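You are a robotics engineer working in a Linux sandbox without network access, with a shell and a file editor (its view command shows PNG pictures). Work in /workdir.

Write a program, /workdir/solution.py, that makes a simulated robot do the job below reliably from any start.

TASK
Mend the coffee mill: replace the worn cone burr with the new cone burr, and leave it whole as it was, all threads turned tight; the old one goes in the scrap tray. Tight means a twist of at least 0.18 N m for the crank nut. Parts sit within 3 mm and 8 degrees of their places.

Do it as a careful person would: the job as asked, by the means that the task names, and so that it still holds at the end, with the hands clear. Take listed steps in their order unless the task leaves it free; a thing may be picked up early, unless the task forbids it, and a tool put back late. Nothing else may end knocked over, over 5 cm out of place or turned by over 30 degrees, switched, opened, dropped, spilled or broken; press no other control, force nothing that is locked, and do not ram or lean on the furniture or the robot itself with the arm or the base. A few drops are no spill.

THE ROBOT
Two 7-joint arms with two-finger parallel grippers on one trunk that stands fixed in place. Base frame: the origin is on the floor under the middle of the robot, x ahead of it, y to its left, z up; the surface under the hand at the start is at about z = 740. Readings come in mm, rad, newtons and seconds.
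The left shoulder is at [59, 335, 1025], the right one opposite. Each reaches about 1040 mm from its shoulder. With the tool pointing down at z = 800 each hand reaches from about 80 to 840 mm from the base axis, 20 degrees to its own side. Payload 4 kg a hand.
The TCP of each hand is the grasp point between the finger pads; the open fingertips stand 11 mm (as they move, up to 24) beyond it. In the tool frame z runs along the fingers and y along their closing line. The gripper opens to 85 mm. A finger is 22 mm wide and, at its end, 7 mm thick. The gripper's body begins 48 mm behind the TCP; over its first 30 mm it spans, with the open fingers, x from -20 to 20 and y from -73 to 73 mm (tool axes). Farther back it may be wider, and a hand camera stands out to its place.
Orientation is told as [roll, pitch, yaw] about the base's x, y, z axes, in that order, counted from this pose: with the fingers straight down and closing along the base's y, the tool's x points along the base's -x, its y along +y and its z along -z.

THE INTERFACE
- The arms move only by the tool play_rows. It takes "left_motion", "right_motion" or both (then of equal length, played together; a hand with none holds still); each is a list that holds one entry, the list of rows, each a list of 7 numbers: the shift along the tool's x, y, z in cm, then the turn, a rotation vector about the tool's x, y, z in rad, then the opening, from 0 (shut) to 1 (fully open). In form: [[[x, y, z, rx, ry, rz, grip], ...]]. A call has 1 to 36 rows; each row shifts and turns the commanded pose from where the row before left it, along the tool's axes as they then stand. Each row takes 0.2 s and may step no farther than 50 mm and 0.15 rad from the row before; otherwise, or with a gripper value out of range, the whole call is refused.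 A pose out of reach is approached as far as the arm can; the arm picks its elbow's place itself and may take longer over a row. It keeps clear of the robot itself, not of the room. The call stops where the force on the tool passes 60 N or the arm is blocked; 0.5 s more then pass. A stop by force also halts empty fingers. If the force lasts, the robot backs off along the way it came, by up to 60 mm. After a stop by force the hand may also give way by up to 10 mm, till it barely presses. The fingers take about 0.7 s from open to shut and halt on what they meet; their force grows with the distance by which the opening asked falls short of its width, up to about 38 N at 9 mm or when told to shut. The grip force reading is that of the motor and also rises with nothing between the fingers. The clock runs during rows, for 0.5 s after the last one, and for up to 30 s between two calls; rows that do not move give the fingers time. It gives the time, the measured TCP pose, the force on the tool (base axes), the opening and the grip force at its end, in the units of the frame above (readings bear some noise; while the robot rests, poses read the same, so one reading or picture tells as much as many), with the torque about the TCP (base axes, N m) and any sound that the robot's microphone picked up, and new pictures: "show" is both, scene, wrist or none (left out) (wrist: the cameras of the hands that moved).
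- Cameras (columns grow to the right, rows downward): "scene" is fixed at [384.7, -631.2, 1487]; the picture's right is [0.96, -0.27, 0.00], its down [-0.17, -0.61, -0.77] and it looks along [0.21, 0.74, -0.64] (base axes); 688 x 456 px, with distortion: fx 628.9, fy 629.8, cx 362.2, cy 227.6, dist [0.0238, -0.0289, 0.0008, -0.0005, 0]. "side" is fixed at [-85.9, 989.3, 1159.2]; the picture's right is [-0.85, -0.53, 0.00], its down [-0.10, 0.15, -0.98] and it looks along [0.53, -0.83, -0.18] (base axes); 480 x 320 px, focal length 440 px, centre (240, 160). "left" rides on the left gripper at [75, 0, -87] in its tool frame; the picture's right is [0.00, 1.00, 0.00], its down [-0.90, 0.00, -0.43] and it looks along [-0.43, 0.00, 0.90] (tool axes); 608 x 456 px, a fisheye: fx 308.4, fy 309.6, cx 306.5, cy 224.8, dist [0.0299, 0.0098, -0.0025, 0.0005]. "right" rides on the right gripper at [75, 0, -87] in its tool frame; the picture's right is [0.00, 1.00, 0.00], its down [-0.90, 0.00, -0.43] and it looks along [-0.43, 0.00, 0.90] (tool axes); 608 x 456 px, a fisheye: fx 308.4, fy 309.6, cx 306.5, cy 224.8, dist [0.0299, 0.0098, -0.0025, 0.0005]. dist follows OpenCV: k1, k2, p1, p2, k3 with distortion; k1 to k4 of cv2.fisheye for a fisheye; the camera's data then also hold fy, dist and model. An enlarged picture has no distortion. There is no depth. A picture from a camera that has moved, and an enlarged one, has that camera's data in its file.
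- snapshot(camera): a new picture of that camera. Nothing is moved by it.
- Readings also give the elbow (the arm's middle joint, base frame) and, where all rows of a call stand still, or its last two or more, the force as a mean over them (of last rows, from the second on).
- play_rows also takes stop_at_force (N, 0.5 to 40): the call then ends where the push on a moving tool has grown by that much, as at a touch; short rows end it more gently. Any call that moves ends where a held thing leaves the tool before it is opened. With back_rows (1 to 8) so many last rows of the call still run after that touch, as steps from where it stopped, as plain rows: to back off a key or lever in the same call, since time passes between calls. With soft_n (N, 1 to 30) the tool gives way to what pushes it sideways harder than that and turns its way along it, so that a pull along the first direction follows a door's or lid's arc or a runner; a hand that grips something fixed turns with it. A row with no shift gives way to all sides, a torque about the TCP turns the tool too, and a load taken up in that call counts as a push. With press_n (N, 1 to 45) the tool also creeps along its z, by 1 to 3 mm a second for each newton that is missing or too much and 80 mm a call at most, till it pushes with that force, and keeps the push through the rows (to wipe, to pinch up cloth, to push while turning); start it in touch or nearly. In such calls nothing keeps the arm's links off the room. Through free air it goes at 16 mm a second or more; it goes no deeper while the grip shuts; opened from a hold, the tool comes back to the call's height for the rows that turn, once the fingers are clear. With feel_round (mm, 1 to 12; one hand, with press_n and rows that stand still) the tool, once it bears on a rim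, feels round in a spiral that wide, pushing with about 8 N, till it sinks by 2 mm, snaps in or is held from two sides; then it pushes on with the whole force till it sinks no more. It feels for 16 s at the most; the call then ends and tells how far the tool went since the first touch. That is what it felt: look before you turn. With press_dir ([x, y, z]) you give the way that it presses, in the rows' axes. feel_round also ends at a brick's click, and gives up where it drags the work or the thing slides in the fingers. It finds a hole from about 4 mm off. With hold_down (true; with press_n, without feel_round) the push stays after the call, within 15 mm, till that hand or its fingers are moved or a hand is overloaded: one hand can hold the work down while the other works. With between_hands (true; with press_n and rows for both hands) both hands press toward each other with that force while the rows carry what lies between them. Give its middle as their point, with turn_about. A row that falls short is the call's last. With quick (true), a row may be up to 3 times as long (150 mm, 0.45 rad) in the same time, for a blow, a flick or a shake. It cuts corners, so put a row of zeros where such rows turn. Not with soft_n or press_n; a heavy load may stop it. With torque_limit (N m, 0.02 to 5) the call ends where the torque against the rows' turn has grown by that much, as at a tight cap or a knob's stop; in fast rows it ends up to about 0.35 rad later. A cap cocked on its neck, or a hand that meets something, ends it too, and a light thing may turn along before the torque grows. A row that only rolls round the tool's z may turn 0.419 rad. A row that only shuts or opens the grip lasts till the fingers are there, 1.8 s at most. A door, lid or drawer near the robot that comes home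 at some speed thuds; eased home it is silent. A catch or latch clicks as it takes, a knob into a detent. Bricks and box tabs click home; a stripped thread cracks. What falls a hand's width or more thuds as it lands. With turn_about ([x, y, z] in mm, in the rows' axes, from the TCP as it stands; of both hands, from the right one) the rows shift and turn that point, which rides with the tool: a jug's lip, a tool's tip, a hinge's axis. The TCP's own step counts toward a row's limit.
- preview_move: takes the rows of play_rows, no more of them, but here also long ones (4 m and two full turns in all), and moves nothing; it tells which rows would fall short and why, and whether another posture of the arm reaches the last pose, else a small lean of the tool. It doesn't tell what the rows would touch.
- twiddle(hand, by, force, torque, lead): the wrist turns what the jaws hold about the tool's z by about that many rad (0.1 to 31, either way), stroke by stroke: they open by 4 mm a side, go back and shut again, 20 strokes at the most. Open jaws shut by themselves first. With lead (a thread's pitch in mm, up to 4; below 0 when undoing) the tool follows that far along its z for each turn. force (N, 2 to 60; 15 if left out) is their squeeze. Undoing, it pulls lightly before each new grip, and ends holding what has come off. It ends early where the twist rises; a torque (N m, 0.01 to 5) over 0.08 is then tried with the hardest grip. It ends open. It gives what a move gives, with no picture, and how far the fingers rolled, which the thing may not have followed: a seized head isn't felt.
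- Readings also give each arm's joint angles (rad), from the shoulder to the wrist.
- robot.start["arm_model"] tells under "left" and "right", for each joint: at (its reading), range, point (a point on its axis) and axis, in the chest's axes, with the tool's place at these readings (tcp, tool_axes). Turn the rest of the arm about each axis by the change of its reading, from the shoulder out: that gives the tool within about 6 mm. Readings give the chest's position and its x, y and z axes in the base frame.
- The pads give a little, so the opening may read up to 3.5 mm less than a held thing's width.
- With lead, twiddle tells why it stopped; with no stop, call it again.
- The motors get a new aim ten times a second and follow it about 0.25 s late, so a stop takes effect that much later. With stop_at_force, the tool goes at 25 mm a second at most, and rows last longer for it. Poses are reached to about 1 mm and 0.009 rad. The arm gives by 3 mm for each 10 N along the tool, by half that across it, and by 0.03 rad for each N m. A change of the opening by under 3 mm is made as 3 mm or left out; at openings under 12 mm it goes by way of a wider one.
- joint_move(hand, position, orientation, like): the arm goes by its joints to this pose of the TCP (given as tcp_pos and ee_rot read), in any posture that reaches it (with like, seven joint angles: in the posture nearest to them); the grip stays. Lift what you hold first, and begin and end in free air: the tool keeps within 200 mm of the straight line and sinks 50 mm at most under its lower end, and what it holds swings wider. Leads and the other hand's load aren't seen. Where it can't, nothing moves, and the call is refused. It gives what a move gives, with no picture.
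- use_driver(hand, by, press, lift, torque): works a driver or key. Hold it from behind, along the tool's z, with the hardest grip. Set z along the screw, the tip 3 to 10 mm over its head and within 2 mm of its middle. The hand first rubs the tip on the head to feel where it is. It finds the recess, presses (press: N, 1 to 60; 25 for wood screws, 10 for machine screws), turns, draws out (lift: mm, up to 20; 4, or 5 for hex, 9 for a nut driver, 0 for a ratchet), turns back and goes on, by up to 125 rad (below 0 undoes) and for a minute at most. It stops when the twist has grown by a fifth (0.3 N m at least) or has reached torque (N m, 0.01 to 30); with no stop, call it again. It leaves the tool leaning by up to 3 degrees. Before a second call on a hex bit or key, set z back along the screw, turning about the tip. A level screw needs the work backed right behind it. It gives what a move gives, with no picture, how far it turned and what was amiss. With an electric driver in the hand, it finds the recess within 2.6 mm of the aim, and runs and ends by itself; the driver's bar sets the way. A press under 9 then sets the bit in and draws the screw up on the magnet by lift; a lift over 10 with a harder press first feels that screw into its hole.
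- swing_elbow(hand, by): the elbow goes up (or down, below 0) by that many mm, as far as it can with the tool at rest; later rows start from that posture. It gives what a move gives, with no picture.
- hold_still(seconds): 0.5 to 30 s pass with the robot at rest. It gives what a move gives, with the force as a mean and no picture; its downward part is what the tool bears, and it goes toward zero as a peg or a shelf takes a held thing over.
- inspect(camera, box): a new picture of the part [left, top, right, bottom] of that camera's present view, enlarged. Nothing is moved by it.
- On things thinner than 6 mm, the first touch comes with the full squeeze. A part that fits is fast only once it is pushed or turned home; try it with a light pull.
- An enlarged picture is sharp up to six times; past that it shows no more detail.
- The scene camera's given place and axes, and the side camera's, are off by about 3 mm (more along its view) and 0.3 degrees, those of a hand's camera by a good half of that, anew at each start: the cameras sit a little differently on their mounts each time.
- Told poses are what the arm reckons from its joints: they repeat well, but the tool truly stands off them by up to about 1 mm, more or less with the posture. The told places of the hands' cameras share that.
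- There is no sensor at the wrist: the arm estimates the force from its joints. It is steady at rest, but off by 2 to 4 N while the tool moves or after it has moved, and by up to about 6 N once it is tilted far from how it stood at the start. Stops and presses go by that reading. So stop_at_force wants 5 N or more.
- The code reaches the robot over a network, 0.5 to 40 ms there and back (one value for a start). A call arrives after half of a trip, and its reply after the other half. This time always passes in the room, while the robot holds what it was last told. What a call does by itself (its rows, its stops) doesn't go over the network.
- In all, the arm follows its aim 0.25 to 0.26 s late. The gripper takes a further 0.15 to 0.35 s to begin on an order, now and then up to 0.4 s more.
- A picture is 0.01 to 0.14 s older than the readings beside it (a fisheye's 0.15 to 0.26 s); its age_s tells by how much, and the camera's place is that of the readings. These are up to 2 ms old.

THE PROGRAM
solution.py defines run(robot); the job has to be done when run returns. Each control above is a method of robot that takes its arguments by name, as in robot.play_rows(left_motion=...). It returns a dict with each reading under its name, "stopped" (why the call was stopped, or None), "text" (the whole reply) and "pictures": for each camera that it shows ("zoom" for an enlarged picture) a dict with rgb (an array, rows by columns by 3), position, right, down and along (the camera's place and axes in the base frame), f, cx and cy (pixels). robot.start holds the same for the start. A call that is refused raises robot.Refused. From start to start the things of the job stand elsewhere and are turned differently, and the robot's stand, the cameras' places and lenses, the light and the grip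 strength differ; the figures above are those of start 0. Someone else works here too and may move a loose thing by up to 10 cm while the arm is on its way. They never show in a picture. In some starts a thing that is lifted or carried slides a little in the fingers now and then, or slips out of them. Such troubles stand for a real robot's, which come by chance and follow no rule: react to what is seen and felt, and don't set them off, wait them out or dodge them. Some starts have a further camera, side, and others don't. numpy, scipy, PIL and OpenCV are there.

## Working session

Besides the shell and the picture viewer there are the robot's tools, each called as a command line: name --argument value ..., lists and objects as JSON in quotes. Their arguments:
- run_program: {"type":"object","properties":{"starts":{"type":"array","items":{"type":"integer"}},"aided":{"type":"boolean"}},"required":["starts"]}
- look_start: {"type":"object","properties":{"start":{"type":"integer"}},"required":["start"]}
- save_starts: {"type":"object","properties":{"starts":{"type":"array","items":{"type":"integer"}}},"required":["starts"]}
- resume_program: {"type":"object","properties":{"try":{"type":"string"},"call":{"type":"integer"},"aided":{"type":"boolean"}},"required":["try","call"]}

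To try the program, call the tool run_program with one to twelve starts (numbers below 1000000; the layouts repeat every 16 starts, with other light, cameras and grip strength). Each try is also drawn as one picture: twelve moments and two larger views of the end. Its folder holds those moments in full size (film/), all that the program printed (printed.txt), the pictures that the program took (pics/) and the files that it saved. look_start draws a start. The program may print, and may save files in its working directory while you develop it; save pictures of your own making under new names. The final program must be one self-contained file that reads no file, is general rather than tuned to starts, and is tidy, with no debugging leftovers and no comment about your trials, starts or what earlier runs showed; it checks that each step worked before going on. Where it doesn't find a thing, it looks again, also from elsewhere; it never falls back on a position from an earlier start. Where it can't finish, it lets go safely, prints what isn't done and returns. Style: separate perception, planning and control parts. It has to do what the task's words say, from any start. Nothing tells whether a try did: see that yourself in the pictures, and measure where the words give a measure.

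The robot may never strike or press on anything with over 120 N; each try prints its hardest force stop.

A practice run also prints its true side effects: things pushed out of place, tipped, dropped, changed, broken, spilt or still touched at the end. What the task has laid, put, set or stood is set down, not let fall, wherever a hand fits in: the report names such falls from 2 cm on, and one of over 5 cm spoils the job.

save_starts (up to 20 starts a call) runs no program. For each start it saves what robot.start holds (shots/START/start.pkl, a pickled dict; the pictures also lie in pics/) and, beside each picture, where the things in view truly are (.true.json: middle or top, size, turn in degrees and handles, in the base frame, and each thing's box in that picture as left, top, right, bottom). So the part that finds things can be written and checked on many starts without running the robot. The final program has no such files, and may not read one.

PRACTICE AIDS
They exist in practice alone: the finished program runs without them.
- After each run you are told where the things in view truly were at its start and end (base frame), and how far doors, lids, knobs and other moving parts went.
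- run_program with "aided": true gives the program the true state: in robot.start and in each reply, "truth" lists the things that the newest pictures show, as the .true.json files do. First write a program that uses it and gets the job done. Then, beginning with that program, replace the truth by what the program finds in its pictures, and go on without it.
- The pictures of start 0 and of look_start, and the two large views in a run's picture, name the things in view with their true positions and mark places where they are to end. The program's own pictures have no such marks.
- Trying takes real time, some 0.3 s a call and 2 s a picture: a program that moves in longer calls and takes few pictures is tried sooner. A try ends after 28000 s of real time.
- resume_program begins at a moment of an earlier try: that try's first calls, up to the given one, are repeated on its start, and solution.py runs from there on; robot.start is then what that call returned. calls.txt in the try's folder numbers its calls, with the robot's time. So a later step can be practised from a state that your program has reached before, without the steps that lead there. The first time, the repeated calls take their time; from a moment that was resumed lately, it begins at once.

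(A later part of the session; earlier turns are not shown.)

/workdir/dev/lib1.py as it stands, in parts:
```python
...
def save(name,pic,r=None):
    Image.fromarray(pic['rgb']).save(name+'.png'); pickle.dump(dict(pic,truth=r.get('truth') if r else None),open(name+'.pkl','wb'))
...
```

run_program --starts '[75,76,77,78,79,80,81,82,83,84,85,86]' --aided false

```text
start 75: the program ran to its end; ended at 1062 s after 363 calls; force stops 0; side effects: none; picture: runs/073_start75/film.png
truly, at the start (base frame, mm): coffee mill middle [703.0, -85.0, 822.0], turned -103.0 degrees; cone burr middle [567.0, 59.0, 760.0], turned -5.0 degrees; ring burr middle [703.0, -85.0, 820.0], turned -103.0 degrees; mill hopper middle [703.0, -85.0, 855.0], turned -103.0 degrees; mill crank middle [693.0, -126.0, 903.0], turned -103.0 degrees; crank nut middle [703.0, -85.0, 903.0], turned -103.0 degrees; worn cone burr middle [703.0, -85.0, 826.0], turned -103.0 degrees; scrap tray top [528.0, -76.0, 744.0], turned -69.0 degrees
truly, at the end (base frame, mm): coffee mill middle [703.0, -85.0, 822.0], turned -103.0 degrees; cone burr middle [703.0, -85.0, 826.0], turned -22.0 degrees; ring burr middle [703.0, -85.0, 820.0], turned -105.0 degrees; mill hopper middle [703.0, -85.0, 855.0], turned -103.0 degrees; mill crank middle [694.0, -126.0, 903.0], turned -103.0 degrees; crank nut middle [703.0, -85.0, 903.0], turned -143.0 degrees; worn cone burr middle [530.0, -76.0, 764.0], turned -94.0 degrees; scrap tray top [528.0, -76.0, 744.0], turned -69.0 degrees; scrap tray middle [528.0, -76.0, 750.0], turned -69.0 degrees; valve needle middle [661.0, 231.0, 798.0], turned -90.0 degrees; piston seal middle [581.0, -221.0, 744.0], turned -90.0 degrees; dome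 nut middle [391.0, 364.0, 749.0], turned -90.0 degrees; lower post middle [661.0, 416.0, 818.0], turned -90.0 degrees; tower base middle [586.0, 584.0, 761.0], turned -90.0 degrees; tower shelf middle [471.0, 324.0, 760.0], turned -90.0 degrees; upper post middle [661.0, 278.0, 811.0], turned -90.0 degrees
The crank nut bore a twist of 0.42 N m.
The mill is mended.

start 76: the program ran to its end; ended at 1029 s after 355 calls; force stops 0; side effects: none; picture: runs/073_start76/film.png
truly, at the start (base frame, mm): coffee mill middle [685.0, -74.0, 822.0], turned -81.0 degrees; cone burr middle [575.0, 76.0, 760.0], turned 50.0 degrees; ring burr middle [685.0, -74.0, 820.0], turned -81.0 degrees; mill hopper middle [685.0, -74.0, 855.0], turned -81.0 degrees; mill crank middle [692.0, -116.0, 903.0], turned -81.0 degrees; crank nut middle [685.0, -74.0, 903.0], turned -81.0 degrees; worn cone burr middle [685.0, -74.0, 826.0], turned -81.0 degrees; scrap tray top [525.0, -121.0, 744.0], turned -79.0 degrees; valve needle middle [661.0, 231.0, 798.0], turned -90.0 degrees; dome nut middle [391.0, 284.0, 749.0], turned -90.0 degrees; scrap tray middle [525.0, -121.0, 750.0], turned -79.0 degrees; tower shelf middle [471.0, 324.0, 760.0], turned -90.0 degrees; upper post middle [661.0, 278.0, 811.0], turned -90.0 degrees; piston seal middle [581.0, -306.0, 744.0], turned -90.0 degrees; shelf rest middle [516.0, 324.0, 747.0], turned -90.0 degrees; tower shelf middle [561.0, 324.0, 760.0], turned -90.0 degrees
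truly, at the end (base frame, mm): coffee mill middle [685.0, -74.0, 822.0], turned -81.0 degrees; cone burr middle [685.0, -74.0, 826.0], turned 42.0 degrees; ring burr middle [686.0, -74.0, 820.0], turned -79.0 degrees; mill hopper middle [686.0, -74.0, 855.0], turned -81.0 degrees; mill crank middle [692.0, -115.0, 903.0], turned -81.0 degrees; crank nut middle [685.0, -74.0, 903.0], turned -115.0 degrees; worn cone burr middle [526.0, -123.0, 764.0], turned -86.0 degrees; scrap tray top [525.0, -121.0, 744.0], turned -79.0 degrees; scrap tray middle [525.0, -121.0, 750.0], turned -79.0 degrees; valve needle middle [661.0, 231.0, 798.0], turned -90.0 degrees; piston seal middle [581.0, -221.0, 744.0], turned -90.0 degrees; dome nut middle [391.0, 364.0, 749.0], turned -90.0 degrees; lower post middle [661.0, 416.0, 818.0], turned -90.0 degrees; tower base middle [586.0, 584.0, 761.0], turned -90.0 degrees; tower shelf middle [471.0, 324.0, 760.0], turned -90.0 degrees; lower post middle [661.0, 370.0, 818.0], turned -90.0 degrees
The crank nut bore a twist of 0.52 N m.
The mill is mended.

start 77: the program ran to its end; ended at 1044 s after 361 calls; force stops 0; side effects: none; picture: runs/073_start77/film.png
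truly, at the start (base frame, mm): coffee mill middle [671.0, 53.0, 822.0], turned -99.0 degrees; cone burr middle [517.0, -96.0, 760.0], turned 55.0 degrees; ring burr middle [671.0, 53.0, 820.0], turned -99.0 degrees; mill hopper middle [671.0, 53.0, 855.0], turned -99.0 degrees; mill crank middle [664.0, 12.0, 903.0], turned -99.0 degrees; crank nut middle [671.0, 53.0, 903.0], turned -99.0 degrees; worn cone burr middle [671.0, 53.0, 826.0], turned -99.0 degrees; scrap tray top [484.0, -2.0, 744.0], turned -83.0 degrees; valve needle middle [611.0, 231.0, 798.0], turned -90.0 degrees; upper post middle [611.0, 278.0, 811.0], turned -90.0 degrees; tower shelf middle [421.0, 324.0, 760.0], turned -90.0 degrees; dome nut middle [341.0, 284.0, 749.0], turned -90.0 degrees; piston seal middle [531.0, -221.0, 744.0], turned -90.0 degrees; tower shelf middle [511.0, 324.0, 760.0], turned -90.0 degrees; upper post middle [611.0, 324.0, 811.0], turned -90.0 degrees; shelf rest middle [466.0, 324.0, 747.0], turned -90.0 degrees
truly, at the end (base frame, mm): coffee mill middle [671.0, 53.0, 822.0], turned -99.0 degrees; cone burr middle [672.0, 53.0, 826.0], turned 86.0 degrees; ring burr middle [672.0, 53.0, 820.0], turned -103.0 degrees; mill hopper middle [671.0, 53.0, 855.0], turned -100.0 degrees; mill crank middle [665.0, 12.0, 903.0], turned -99.0 degrees; crank nut middle [671.0, 53.0, 903.0], turned -131.0 degrees; worn cone burr middle [487.0, -2.0, 764.0], turned -107.0 degrees; scrap tray top [484.0, -2.0, 744.0], turned -83.0 degrees; scrap tray middle [484.0, -2.0, 750.0], turned -83.0 degrees; valve needle middle [611.0, 231.0, 798.0], turned -90.0 degrees; piston seal middle [531.0, -221.0, 744.0], turned -90.0 degrees; spare group head middle [606.0, -486.0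, 819.0], turned -90.0 degrees; upper post middle [611.0, 278.0, 811.0], turned -90.0 degrees; spacer ring middle [621.0, -221.0, 744.0], turned -90.0 degrees; piston middle [716.0, -221.0, 804.0], turned -90.0 degrees; upper post middle [611.0, 324.0, 811.0], turned -90.0 degrees
The crank nut bore a twist of 0.40 N m.
The mill is mended.

start 78: the program ran to its end; ended at 1135 s after 415 calls; force stops 0; side effects: none; picture: runs/073_start78/film.png
truly, at the start (base frame, mm): coffee mill middle [660.0, -12.0, 822.0], turned -88.0 degrees; cone burr middle [620.0, 139.0, 760.0], turned -170.0 degrees; ring burr middle [660.0, -12.0, 820.0], turned -88.0 degrees; mill hopper middle [660.0, -12.0, 855.0], turned -88.0 degrees; mill crank middle [662.0, -54.0, 903.0], turned -88.0 degrees; crank nut middle [660.0, -12.0, 903.0], turned -88.0 degrees; worn cone burr middle [660.0, -12.0, 826.0], turned -88.0 degrees; scrap tray top [502.0, -5.0, 744.0], turned -40.0 degrees; valve needle middle [611.0, 281.0, 798.0], turned -90.0 degrees; scrap tray middle [502.0, -5.0, 750.0], turned -40.0 degrees; upper post middle [611.0, 328.0, 811.0], turned -90.0 degrees; dome nut middle [341.0, 334.0, 749.0], turned -90.0 degrees; tower shelf middle [421.0, 374.0, 760.0], turned -90.0 degrees; upper post middle [611.0, 374.0, 811.0], turned -90.0 degrees; tower shelf middle [511.0, 374.0, 760.0], turned -90.0 degrees; shelf rest middle [466.0, 374.0, 747.0], turned -90.0 degrees
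truly, at the end (base frame, mm): coffee mill middle [660.0, -12.0, 822.0], turned -88.0 degrees; cone burr middle [660.0, -11.0, 826.0], turned -158.0 degrees; ring burr middle [661.0, -11.0, 820.0], turned -91.0 degrees; mill hopper middle [660.0, -11.0, 855.0], turned -88.0 degrees; mill crank middle [662.0, -53.0, 903.0], turned -88.0 degrees; crank nut middle [660.0, -12.0, 903.0], turned -124.0 degrees; worn cone burr middle [504.0, -4.0, 764.0], turned -78.0 degrees; scrap tray top [502.0, -5.0, 744.0], turned -40.0 degrees; scrap tray middle [502.0, -5.0, 750.0], turned -40.0 degrees; piston seal middle [531.0, -171.0, 744.0], turned -90.0 degrees; lower post middle [611.0, 466.0, 818.0], turned -90.0 degrees; lower post middle [611.0, 420.0, 818.0], turned -90.0 degrees; spacer ring middle [621.0, -171.0, 744.0], turned -90.0 degrees; tower shelf middle [421.0, 374.0, 760.0], turned -90.0 degrees; dome nut middle [341.0, 414.0, 749.0], turned -90.0 degrees; upper post middle [611.0, 374.0, 811.0], turned -90.0 degrees
Setback with the new cone burr: the new cone burr is not between the fingers.
The crank nut bore a twist of 0.40 N m.
The mill is mended.

start 79: the program ran to its end; ended at 1050 s after 361 calls; force stops 0; side effects: none; picture: runs/073_start79/film.png
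truly, at the start (base frame, mm): coffee mill middle [665.0, -97.0, 822.0], turned -85.0 degrees; cone burr middle [585.0, 74.0, 760.0], turned -50.0 degrees; ring burr middle [665.0, -97.0, 820.0], turned -85.0 degrees; mill hopper middle [665.0, -97.0, 855.0], turned -85.0 degrees; mill crank middle [668.0, -139.0, 903.0], turned -85.0 degrees; crank nut middle [665.0, -97.0, 903.0], turned -85.0 degrees; worn cone burr middle [665.0, -97.0, 826.0], turned -85.0 degrees; scrap tray top [470.0, -23.0, 744.0], turned -96.0 degrees; piston seal middle [531.0, -306.0, 744.0], turned -90.0 degrees; piston seal middle [531.0, -221.0, 744.0], turned -90.0 degrees; piston collar middle [621.0, -306.0, 748.0], turned -90.0 degrees; spacer ring middle [621.0, -221.0, 744.0], turned -90.0 degrees; spare group head middle [606.0, -486.0, 819.0], turned -90.0 degrees; cylinder liner middle [716.0, -311.0, 772.0], turned -90.0 degrees; piston middle [716.0, -221.0, 804.0], turned -90.0 degrees; scrap tray middle [470.0, -23.0, 750.0], turned -96.0 degrees
truly, at the end (base frame, mm): coffee mill middle [665.0, -97.0, 822.0], turned -85.0 degrees; cone burr middle [665.0, -97.0, 826.0], turned -66.0 degrees; ring burr middle [665.0, -96.0, 820.0], turned -85.0 degrees; mill hopper middle [665.0, -97.0, 855.0], turned -84.0 degrees; mill crank middle [668.0, -139.0, 903.0], turned -85.0 degrees; crank nut middle [665.0, -97.0, 903.0], turned -104.0 degrees; worn cone burr middle [474.0, -20.0, 764.0], turned -73.0 degrees; scrap tray top [470.0, -23.0, 744.0], turned -96.0 degrees; scrap tray middle [470.0, -23.0, 750.0], turned -96.0 degrees; valve needle middle [611.0, 231.0, 798.0], turned -90.0 degrees; lower post middle [611.0, 416.0, 818.0], turned -90.0 degrees; tower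 base middle [536.0, 584.0, 761.0], turned -90.0 degrees; piston seal middle [531.0, -221.0, 744.0], turned -90.0 degrees; lower post middle [611.0, 370.0, 818.0], turned -90.0 degrees; upper post middle [611.0, 278.0, 811.0], turned -90.0 degrees; tower shelf middle [421.0, 324.0, 760.0], turned -90.0 degrees
The crank nut bore a twist of 0.35 N m.
The mill is mended.

start 80: the program ran to its end; ended at 1424 s after 552 calls; force stops 0; side effects: none; picture: runs/073_start80/film.png
truly, at the start (base frame, mm): coffee mill middle [678.0, 29.0, 822.0], turned -72.0 degrees; cone burr middle [634.0, -106.0, 760.0], turned 164.0 degrees; ring burr middle [678.0, 29.0, 820.0], turned -72.0 degrees; mill hopper middle [678.0, 29.0, 855.0], turned -72.0 degrees; mill crank middle [691.0, -11.0, 903.0], turned -72.0 degrees; crank nut middle [678.0, 29.0, 903.0], turned -72.0 degrees; worn cone burr middle [678.0, 29.0, 826.0], turned -72.0 degrees; scrap tray top [516.0, 54.0, 744.0], turned -90.0 degrees; valve needle middle [611.0, 231.0, 798.0], turned -90.0 degrees; upper post middle [611.0, 278.0, 811.0], turned -90.0 degrees; tower shelf middle [421.0, 324.0, 760.0], turned -90.0 degrees; scrap tray middle [516.0, 54.0, 750.0], turned -90.0 degrees; dome nut middle [341.0, 284.0, 749.0], turned -90.0 degrees; upper post middle [611.0, 324.0, 811.0], turned -90.0 degrees; tower shelf middle [511.0, 324.0, 760.0], turned -90.0 degrees; shelf rest middle [466.0, 324.0, 747.0], turned -90.0 degrees
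truly, at the end (base frame, mm): coffee mill middle [678.0, 29.0, 822.0], turned -72.0 degrees; cone burr middle [678.0, 28.0, 826.0], turned 176.0 degrees; ring burr middle [677.0, 28.0, 820.0], turned -75.0 degrees; mill hopper middle [678.0, 28.0, 855.0], turned -72.0 degrees; mill crank middle [691.0, -11.0, 903.0], turned -72.0 degrees; crank nut middle [678.0, 29.0, 903.0], turned -81.0 degrees; worn cone burr middle [518.0, 54.0, 764.0], turned -72.0 degrees; scrap tray top [516.0, 54.0, 744.0], turned -90.0 degrees; scrap tray middle [516.0, 54.0, 750.0], turned -90.0 degrees; valve needle middle [611.0, 231.0, 798.0], turned -90.0 degrees; piston seal middle [531.0, -221.0, 744.0], turned -90.0 degrees; spare group head middle [606.0, -486.0, 819.0], turned -90.0 degrees; upper post middle [611.0, 278.0, 811.0], turned -90.0 degrees; spacer ring middle [621.0, -221.0, 744.0], turned -90.0 degrees; piston middle [716.0, -221.0, 804.0], turned -90.0 degrees; upper post middle [611.0, 324.0, 811.0], turned -90.0 degrees
Setback with the new cone burr: a part slipped out of the fingers.
Setback with the hopper: a part slipped out of the fingers.
Setback with the crank nut: a part slipped out of the fingers.
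The crank nut bore a twist of 0.42 N m.
The mill is mended.

start 81: the program ran to its end; ended at 1165 s after 405 calls; force stops 0; side effects: none; picture: runs/073_start81/film.png
truly, at the start (base frame, mm): coffee mill middle [678.0, -29.0, 822.0], turned -145.0 degrees; cone burr middle [514.0, -56.0, 760.0], turned 49.0 degrees; ring burr middle [678.0, -29.0, 820.0], turned -145.0 degrees; mill hopper middle [678.0, -29.0, 855.0], turned -145.0 degrees; mill crank middle [644.0, -54.0, 903.0], turned -145.0 degrees; crank nut middle [678.0, -29.0, 903.0], turned -145.0 degrees; worn cone burr middle [678.0, -29.0, 826.0], turned -145.0 degrees; scrap tray top [516.0, 54.0, 744.0], turned -90.0 degrees; piston seal middle [531.0, -221.0, 744.0], turned -90.0 degrees; piston seal middle [531.0, -306.0, 744.0], turned -90.0 degrees; spacer ring middle [621.0, -221.0, 744.0], turned -90.0 degrees; piston collar middle [621.0, -306.0, 748.0], turned -90.0 degrees; scrap tray middle [516.0, 54.0, 750.0], turned -90.0 degrees; piston middle [716.0, -221.0, 804.0], turned -90.0 degrees; cylinder liner middle [716.0, -311.0, 772.0], turned -90.0 degrees; valve needle middle [611.0, 231.0, 798.0], turned -90.0 degrees
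truly, at the end (base frame, mm): coffee mill middle [678.0, -29.0, 822.0], turned -145.0 degrees; cone burr middle [678.0, -29.0, 826.0], turned 48.0 degrees; ring burr middle [678.0, -29.0, 820.0], turned -144.0 degrees; mill hopper middle [679.0, -30.0, 855.0], turned -145.0 degrees; mill crank middle [644.0, -54.0, 903.0], turned -145.0 degrees; crank nut middle [678.0, -29.0, 903.0], turned -173.0 degrees; worn cone burr middle [518.0, 56.0, 764.0], turned -129.0 degrees; scrap tray top [516.0, 54.0, 744.0], turned -90.0 degrees; scrap tray middle [516.0, 54.0, 750.0], turned -90.0 degrees; valve needle middle [611.0, 231.0, 798.0], turned -90.0 degrees; lower post middle [611.0, 416.0, 818.0], turned -90.0 degrees; piston seal middle [531.0, -221.0, 744.0], turned -90.0 degrees; tower base middle [536.0, 584.0, 761.0], turned -90.0 degrees; lower post middle [611.0, 370.0, 818.0], turned -90.0 degrees; upper post middle [611.0, 278.0, 811.0], turned -90.0 degrees; spacer ring middle [621.0, -221.0, 744.0], turned -90.0 degrees
Setback with the hopper: the hopper is not where it was.
The crank nut bore a twist of 0.37 N m.
The mill is mended.

start 82: the program ran to its end; ended at 1112 s after 375 calls; force stops 0; side effects: none; picture: runs/073_start82/film.png
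truly, at the start (base frame, mm): coffee mill middle [641.0, 40.0, 822.0], turned -69.0 degrees; cone burr middle [500.0, -150.0, 760.0], turned 129.0 degrees; ring burr middle [641.0, 40.0, 820.0], turned -69.0 degrees; mill hopper middle [641.0, 40.0, 855.0], turned -69.0 degrees; mill crank middle [656.0, 0.0, 903.0], turned -69.0 degrees; crank nut middle [641.0, 40.0, 903.0], turned -69.0 degrees; worn cone burr middle [641.0, 40.0, 826.0], turned -69.0 degrees; scrap tray top [485.0, -6.0, 744.0], turned 98.0 degrees; piston seal middle [531.0, -221.0, 744.0], turned -90.0 degrees; tower shelf middle [421.0, 324.0, 760.0], turned -90.0 degrees; valve needle middle [611.0, 231.0, 798.0], turned -90.0 degrees; dome nut middle [341.0, 284.0, 749.0], turned -90.0 degrees; piston seal middle [531.0, -306.0, 744.0], turned -90.0 degrees; upper post middle [611.0, 278.0, 811.0], turned -90.0 degrees; tower shelf middle [511.0, 324.0, 760.0], turned -90.0 degrees; shelf rest middle [466.0, 324.0, 747.0], turned -90.0 degrees
truly, at the end (base frame, mm): coffee mill middle [641.0, 40.0, 822.0], turned -69.0 degrees; cone burr middle [641.0, 39.0, 826.0], turned 149.0 degrees; ring burr middle [641.0, 39.0, 820.0], turned -73.0 degrees; mill hopper middle [641.0, 39.0, 855.0], turned -69.0 degrees; mill crank middle [656.0, 1.0, 903.0], turned -69.0 degrees; crank nut middle [641.0, 40.0, 903.0], turned -106.0 degrees; worn cone burr middle [486.0, -3.0, 764.0], turned -81.0 degrees; scrap tray top [485.0, -6.0, 744.0], turned 98.0 degrees; scrap tray middle [485.0, -6.0, 750.0], turned 98.0 degrees; valve needle middle [611.0, 231.0, 798.0], turned -90.0 degrees; piston seal middle [531.0, -221.0, 744.0], turned -90.0 degrees; spare group head middle [606.0, -486.0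, 819.0], turned -90.0 degrees; upper post middle [611.0, 278.0, 811.0], turned -90.0 degrees; spacer ring middle [621.0, -221.0, 744.0], turned -90.0 degrees; piston middle [716.0, -221.0, 804.0], turned -90.0 degrees; upper post middle [611.0, 324.0, 811.0], turned -90.0 degrees
The crank nut bore a twist of 0.51 N m.
The mill is mended.

start 83: the program ran to its end; ended at 1291 s after 482 calls; force stops 0; side effects: none; picture: runs/073_start83/film.png
truly, at the start (base frame, mm): coffee mill middle [674.0, 25.0, 822.0], turned -48.0 degrees; cone burr middle [606.0, 173.0, 760.0], turned 102.0 degrees; ring burr middle [674.0, 25.0, 820.0], turned -48.0 degrees; mill hopper middle [674.0, 25.0, 855.0], turned -48.0 degrees; mill crank middle [702.0, -6.0, 903.0], turned -48.0 degrees; crank nut middle [674.0, 25.0, 903.0], turned -48.0 degrees; worn cone burr middle [674.0, 25.0, 826.0], turned -48.0 degrees; scrap tray top [441.0, 35.0, 744.0], turned -90.0 degrees; valve needle middle [611.0, 331.0, 798.0], turned -90.0 degrees; upper post middle [611.0, 378.0, 811.0], turned -90.0 degrees; upper post middle [611.0, 424.0, 811.0], turned -90.0 degrees; tower shelf middle [511.0, 424.0, 760.0], turned -90.0 degrees; tower shelf middle [421.0, 424.0, 760.0], turned -90.0 degrees; lower post middle [611.0, 470.0, 818.0], turned -90.0 degrees; shelf rest middle [466.0, 424.0, 747.0], turned -90.0 degrees; dome nut middle [341.0, 384.0, 749.0], turned -90.0 degrees
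truly, at the end (base frame, mm): coffee mill middle [672.0, 25.0, 822.0], turned -44.0 degrees; cone burr middle [673.0, 25.0, 826.0], turned 85.0 degrees; ring burr middle [673.0, 25.0, 820.0], turned -46.0 degrees; mill hopper middle [672.0, 25.0, 855.0], turned -44.0 degrees; mill crank middle [703.0, -3.0, 903.0], turned -43.0 degrees; crank nut middle [672.0, 25.0, 903.0], turned -70.0 degrees; worn cone burr middle [443.0, 34.0, 764.0], turned -36.0 degrees; scrap tray top [441.0, 35.0, 744.0], turned -90.0 degrees; scrap tray middle [441.0, 35.0, 750.0], turned -90.0 degrees; piston seal middle [531.0, -121.0, 744.0], turned -90.0 degrees; spacer ring middle [621.0, -121.0, 744.0], turned -90.0 degrees; piston seal middle [531.0, -206.0, 744.0], turned -90.0 degrees; piston middle [716.0, -121.0, 804.0], turned -90.0 degrees; piston collar middle [621.0, -206.0, 748.0], turned -90.0 degrees; spare group head middle [606.0, -386.0, 819.0], turned -90.0 degrees; cylinder liner middle [716.0, -211.0, 772.0], turned -90.0 degrees
Setback with the worn cone burr: the worn cone burr did not come off.
Setback with the hopper: a part slipped out of the fingers.
Setback with the hopper: the hopper did not go down to its seat.
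The crank nut bore a twist of 0.51 N m.
The mill is mended.

start 84: the program ran to its end; ended at 1072 s after 374 calls; force stops 0; side effects: none; picture: runs/073_start84/film.png
truly, at the start (base frame, mm): coffee mill middle [658.0, -39.0, 822.0], turned -102.0 degrees; cone burr middle [467.0, -61.0, 760.0], turned -69.0 degrees; ring burr middle [658.0, -39.0, 820.0], turned -102.0 degrees; mill hopper middle [658.0, -39.0, 855.0], turned -102.0 degrees; mill crank middle [650.0, -80.0, 903.0], turned -102.0 degrees; crank nut middle [658.0, -39.0, 903.0], turned -102.0 degrees; worn cone burr middle [658.0, -39.0, 826.0], turned -102.0 degrees; scrap tray top [497.0, 48.0, 744.0], turned 1.0 degrees; valve needle middle [611.0, 281.0, 798.0], turned -90.0 degrees; upper post middle [611.0, 328.0, 811.0], turned -90.0 degrees; scrap tray middle [497.0, 48.0, 750.0], turned 1.0 degrees; tower shelf middle [421.0, 374.0, 760.0], turned -90.0 degrees; dome nut middle [341.0, 334.0, 749.0], turned -90.0 degrees; upper post middle [611.0, 374.0, 811.0], turned -90.0 degrees; tower shelf middle [511.0, 374.0, 760.0], turned -90.0 degrees; shelf rest middle [466.0, 374.0, 747.0], turned -90.0 degrees
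truly, at the end (base frame, mm): coffee mill middle [658.0, -39.0, 822.0], turned -102.0 degrees; cone burr middle [658.0, -39.0, 826.0], turned -59.0 degrees; ring burr middle [659.0, -39.0, 820.0], turned -8.0 degrees; mill hopper middle [659.0, -39.0, 855.0], turned -102.0 degrees; mill crank middle [650.0, -80.0, 903.0], turned -102.0 degrees; crank nut middle [658.0, -39.0, 903.0], turned -140.0 degrees; worn cone burr middle [500.0, 48.0, 764.0], turned -83.0 degrees; scrap tray top [497.0, 48.0, 744.0], turned 1.0 degrees; scrap tray middle [497.0, 48.0, 750.0], turned 1.0 degrees; piston seal middle [531.0, -171.0, 744.0], turned -90.0 degrees; lower post middle [611.0, 466.0, 818.0], turned -90.0 degrees; lower post middle [611.0, 420.0, 818.0], turned -90.0 degrees; spacer ring middle [621.0, -171.0, 744.0], turned -90.0 degrees; tower shelf middle [421.0, 374.0, 760.0], turned -90.0 degrees; dome nut middle [341.0, 414.0, 749.0], turned -90.0 degrees; upper post middle [611.0, 374.0, 811.0], turned -90.0 degrees
The crank nut bore a twist of 0.36 N m.
The mill is mended.

start 85: the program ran to its end; ended at 1099 s after 367 calls; force stops 0; side effects: none; picture: runs/073_start85/film.png
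truly, at the start (base frame, mm): coffee mill middle [669.0, 15.0, 822.0], turned -52.0 degrees; cone burr middle [520.0, -127.0, 760.0], turned 49.0 degrees; ring burr middle [669.0, 15.0, 820.0], turned -52.0 degrees; mill hopper middle [669.0, 15.0, 855.0], turned -52.0 degrees; mill crank middle [695.0, -18.0, 903.0], turned -52.0 degrees; crank nut middle [669.0, 15.0, 903.0], turned -52.0 degrees; worn cone burr middle [669.0, 15.0, 826.0], turned -52.0 degrees; scrap tray top [496.0, -8.0, 744.0], turned 1.0 degrees; valve needle middle [611.0, 231.0, 798.0], turned -90.0 degrees; upper post middle [611.0, 278.0, 811.0], turned -90.0 degrees; piston seal middle [531.0, -221.0, 744.0], turned -90.0 degrees; tower shelf middle [421.0, 324.0, 760.0], turned -90.0 degrees; upper post middle [611.0, 324.0, 811.0], turned -90.0 degrees; dome nut middle [341.0, 284.0, 749.0], turned -90.0 degrees; tower shelf middle [511.0, 324.0, 760.0], turned -90.0 degrees; scrap tray middle [496.0, -8.0, 750.0], turned 1.0 degrees
truly, at the end (base frame, mm): coffee mill middle [669.0, 15.0, 822.0], turned -52.0 degrees; cone burr middle [669.0, 15.0, 826.0], turned 67.0 degrees; ring burr middle [669.0, 15.0, 820.0], turned -45.0 degrees; mill hopper middle [669.0, 15.0, 855.0], turned -52.0 degrees; mill crank middle [695.0, -17.0, 903.0], turned -52.0 degrees; crank nut middle [669.0, 15.0, 903.0], turned -74.0 degrees; worn cone burr middle [497.0, -8.0, 764.0], turned -62.0 degrees; scrap tray top [496.0, -8.0, 744.0], turned 1.0 degrees; scrap tray middle [496.0, -8.0, 750.0], turned 1.0 degrees; valve needle middle [611.0, 231.0, 798.0], turned -90.0 degrees; piston seal middle [531.0, -221.0, 744.0], turned -90.0 degrees; spare group head middle [606.0, -486.0, 819.0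], turned -90.0 degrees; upper post middle [611.0, 278.0, 811.0], turned -90.0 degrees; spacer ring middle [621.0, -221.0, 744.0], turned -90.0 degrees; piston middle [716.0, -221.0, 804.0], turned -90.0 degrees; upper post middle [611.0, 324.0, 811.0], turned -90.0 degrees
The crank nut bore a twist of 0.36 N m.
The mill is mended.

start 86: the program ran to its end; ended at 1123 s after 373 calls; force stops 0; side effects: none; picture: runs/073_start86/film.png
truly, at the start (base frame, mm): coffee mill middle [676.0, 18.0, 822.0], turned -86.0 degrees; cone burr middle [444.0, -35.0, 760.0], turned -92.0 degrees; ring burr middle [676.0, 18.0, 820.0], turned -86.0 degrees; mill hopper middle [676.0, 18.0, 855.0], turned -86.0 degrees; mill crank middle [679.0, -24.0, 903.0], turned -86.0 degrees; crank nut middle [676.0, 18.0, 903.0], turned -86.0 degrees; worn cone burr middle [676.0, 18.0, 826.0], turned -86.0 degrees; scrap tray top [516.0, 54.0, 744.0], turned -90.0 degrees; valve needle middle [611.0, 231.0, 798.0], turned -90.0 degrees; upper post middle [611.0, 278.0, 811.0], turned -90.0 degrees; scrap tray middle [516.0, 54.0, 750.0], turned -90.0 degrees; tower shelf middle [421.0, 324.0, 760.0], turned -90.0 degrees; dome nut middle [341.0, 284.0, 749.0], turned -90.0 degrees; upper post middle [611.0, 324.0, 811.0], turned -90.0 degrees; tower shelf middle [511.0, 324.0, 760.0], turned -90.0 degrees; shelf rest middle [466.0, 324.0, 747.0], turned -90.0 degrees
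truly, at the end (base frame, mm): coffee mill middle [676.0, 18.0, 822.0], turned -86.0 degrees; cone burr middle [676.0, 17.0, 826.0], turned -76.0 degrees; ring burr middle [676.0, 17.0, 820.0], turned -91.0 degrees; mill hopper middle [676.0, 17.0, 855.0], turned -86.0 degrees; mill crank middle [679.0, -24.0, 903.0], turned -86.0 degrees; crank nut middle [676.0, 18.0, 903.0], turned -110.0 degrees; worn cone burr middle [518.0, 54.0, 764.0], turned -90.0 degrees; scrap tray top [516.0, 54.0, 744.0], turned -90.0 degrees; scrap tray middle [516.0, 54.0, 750.0], turned -90.0 degrees; valve needle middle [611.0, 231.0, 798.0], turned -90.0 degrees; piston seal middle [531.0, -221.0, 744.0], turned -90.0 degrees; spare group head middle [606.0, -486.0, 819.0], turned -90.0 degrees; upper post middle [611.0, 278.0, 811.0], turned -90.0 degrees; spacer ring middle [621.0, -221.0, 744.0], turned -90.0 degrees; piston middle [716.0, -221.0, 804.0], turned -90.0 degrees; upper post middle [611.0, 324.0, 811.0], turned -90.0 degrees
The crank nut bore a twist of 0.49 N m.
The mill is mended.
```

```bash
cd /workdir && cmp solution.py old/final_073.py && cmp solution.py runs/073_start86/solution.py && echo "solution.py is the tried version"; grep -nE 'open\(|pickle|truth|note\(' solution.py; for s in $(seq 75 86); do echo "$s: $(tr '\n' ' ' < runs/073_start$s/printed.txt)"; done
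python3 - <<'E'
from PIL import Image, ImageDraw
sheet=Image.new('RGB',(4*480,3*320))
for i,s in enumerate(range(75,87)):
    im=Image.open(f'runs/073_start{s}/film.png').convert('RGB').crop((0,600,640,1000)).resize((480,320))
    ImageDraw.Draw(im).text((20,5),str(s),fill=(255,255,255))
    sheet.paste(im,(480*(i%4),320*(i//4)))
sheet.save('dev/ends_073.png')
E
```

```text
solution.py is the tried version
75: The crank nut bore a twist of 0.42 N m. The mill is mended. 
76: The crank nut bore a twist of 0.52 N m. The mill is mended. 
77: The crank nut bore a twist of 0.40 N m. The mill is mended. 
78: Setback with the new cone burr: the new cone burr is not between the fingers. The crank nut bore a twist of 0.40 N m. The mill is mended. 
79: The crank nut bore a twist of 0.35 N m. The mill is mended. 
80: Setback with the new cone burr: a part slipped out of the fingers. Setback with the hopper: a part slipped out of the fingers. Setback with the crank nut: a part slipped out of the fingers. The crank nut bore a twist of 0.42 N m. The mill is mended. 
81: Setback with the hopper: the hopper is not where it was. The crank nut bore a twist of 0.37 N m. The mill is mended. 
82: The crank nut bore a twist of 0.51 N m. The mill is mended. 
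83: Setback with the worn cone burr: the worn cone burr did not come off. Setback with the hopper: a part slipped out of the fingers. Setback with the hopper: the hopper did not go down to its seat. The crank nut bore a twist of 0.51 N m. The mill is mended. 
84: The crank nut bore a twist of 0.36 N m. The mill is mended. 
85: The crank nut bore a twist of 0.36 N m. The mill is mended. 
86: The crank nut bore a twist of 0.49 N m. The mill is mended. 
```

View /workdir/runs/073_start83/film.png

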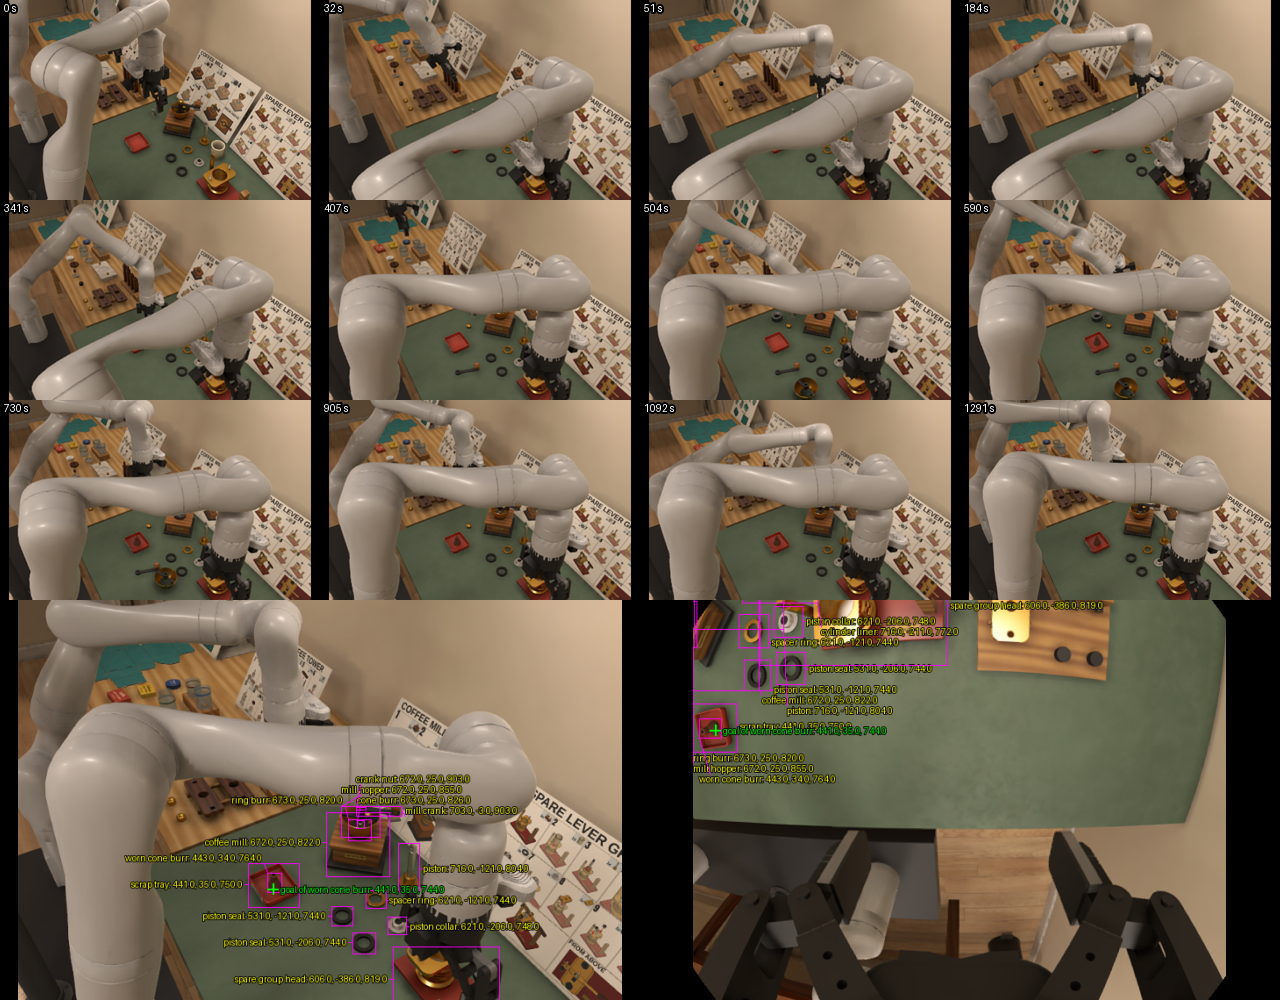

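View /workdir/runs/073_start80/film.png

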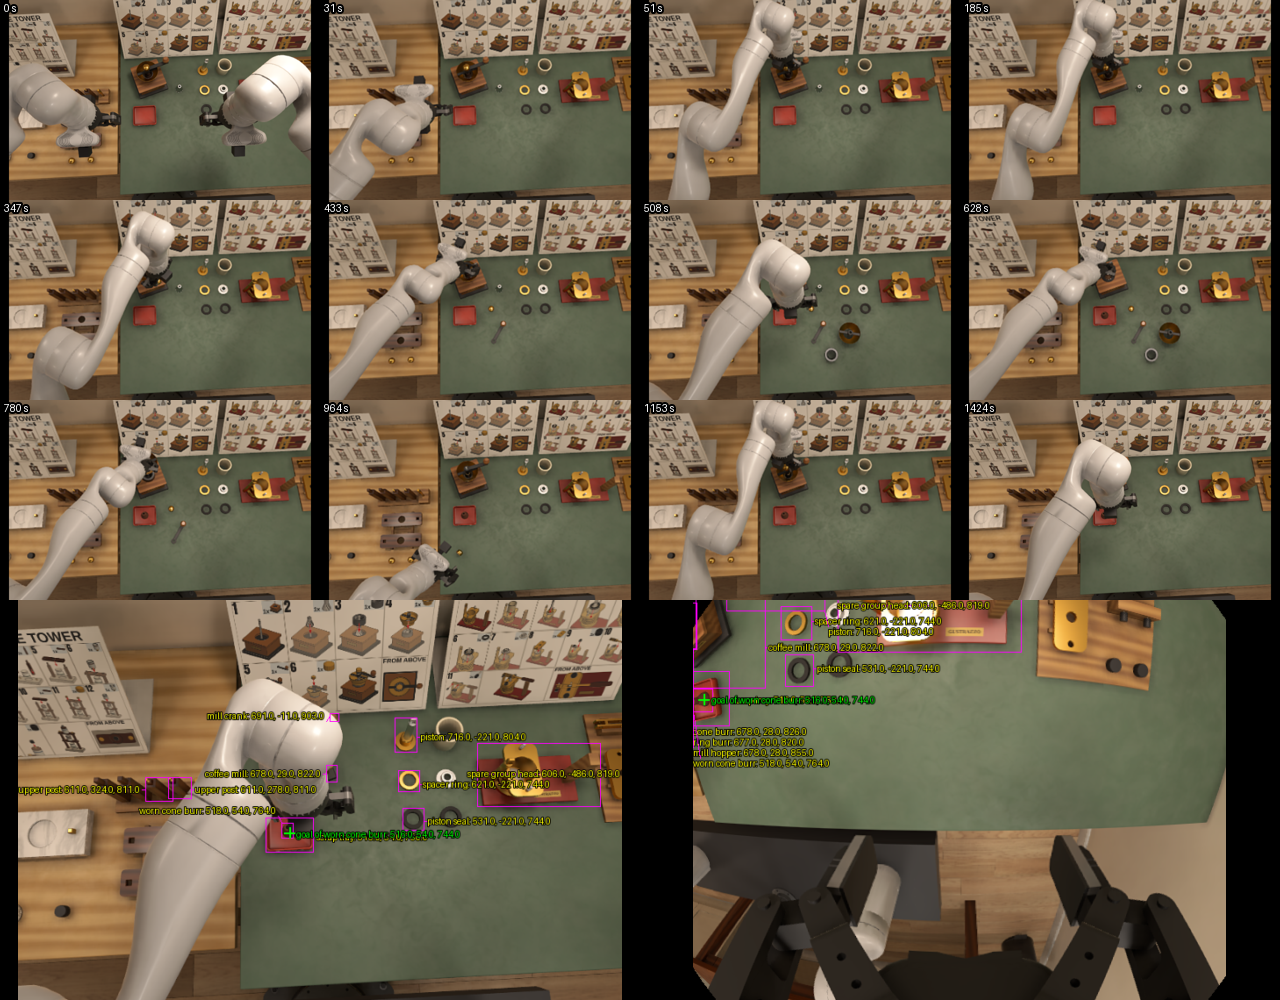

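View /workdir/dev/ends_073.png

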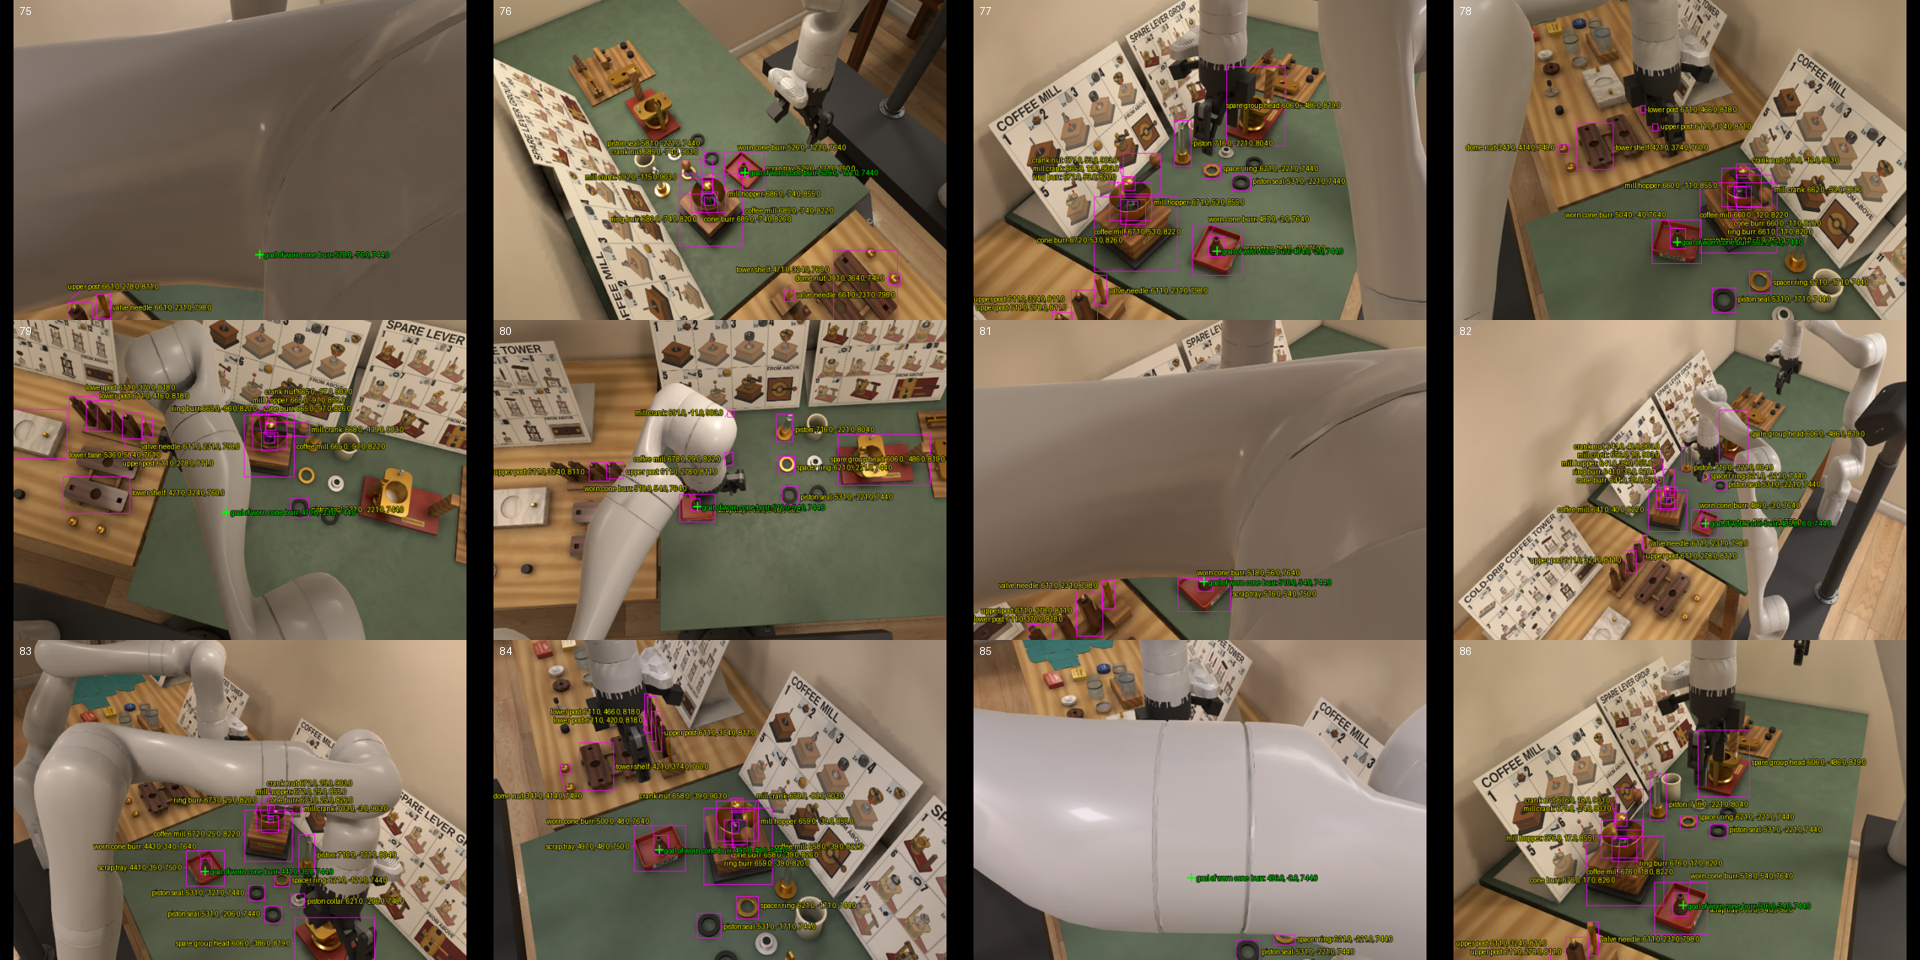

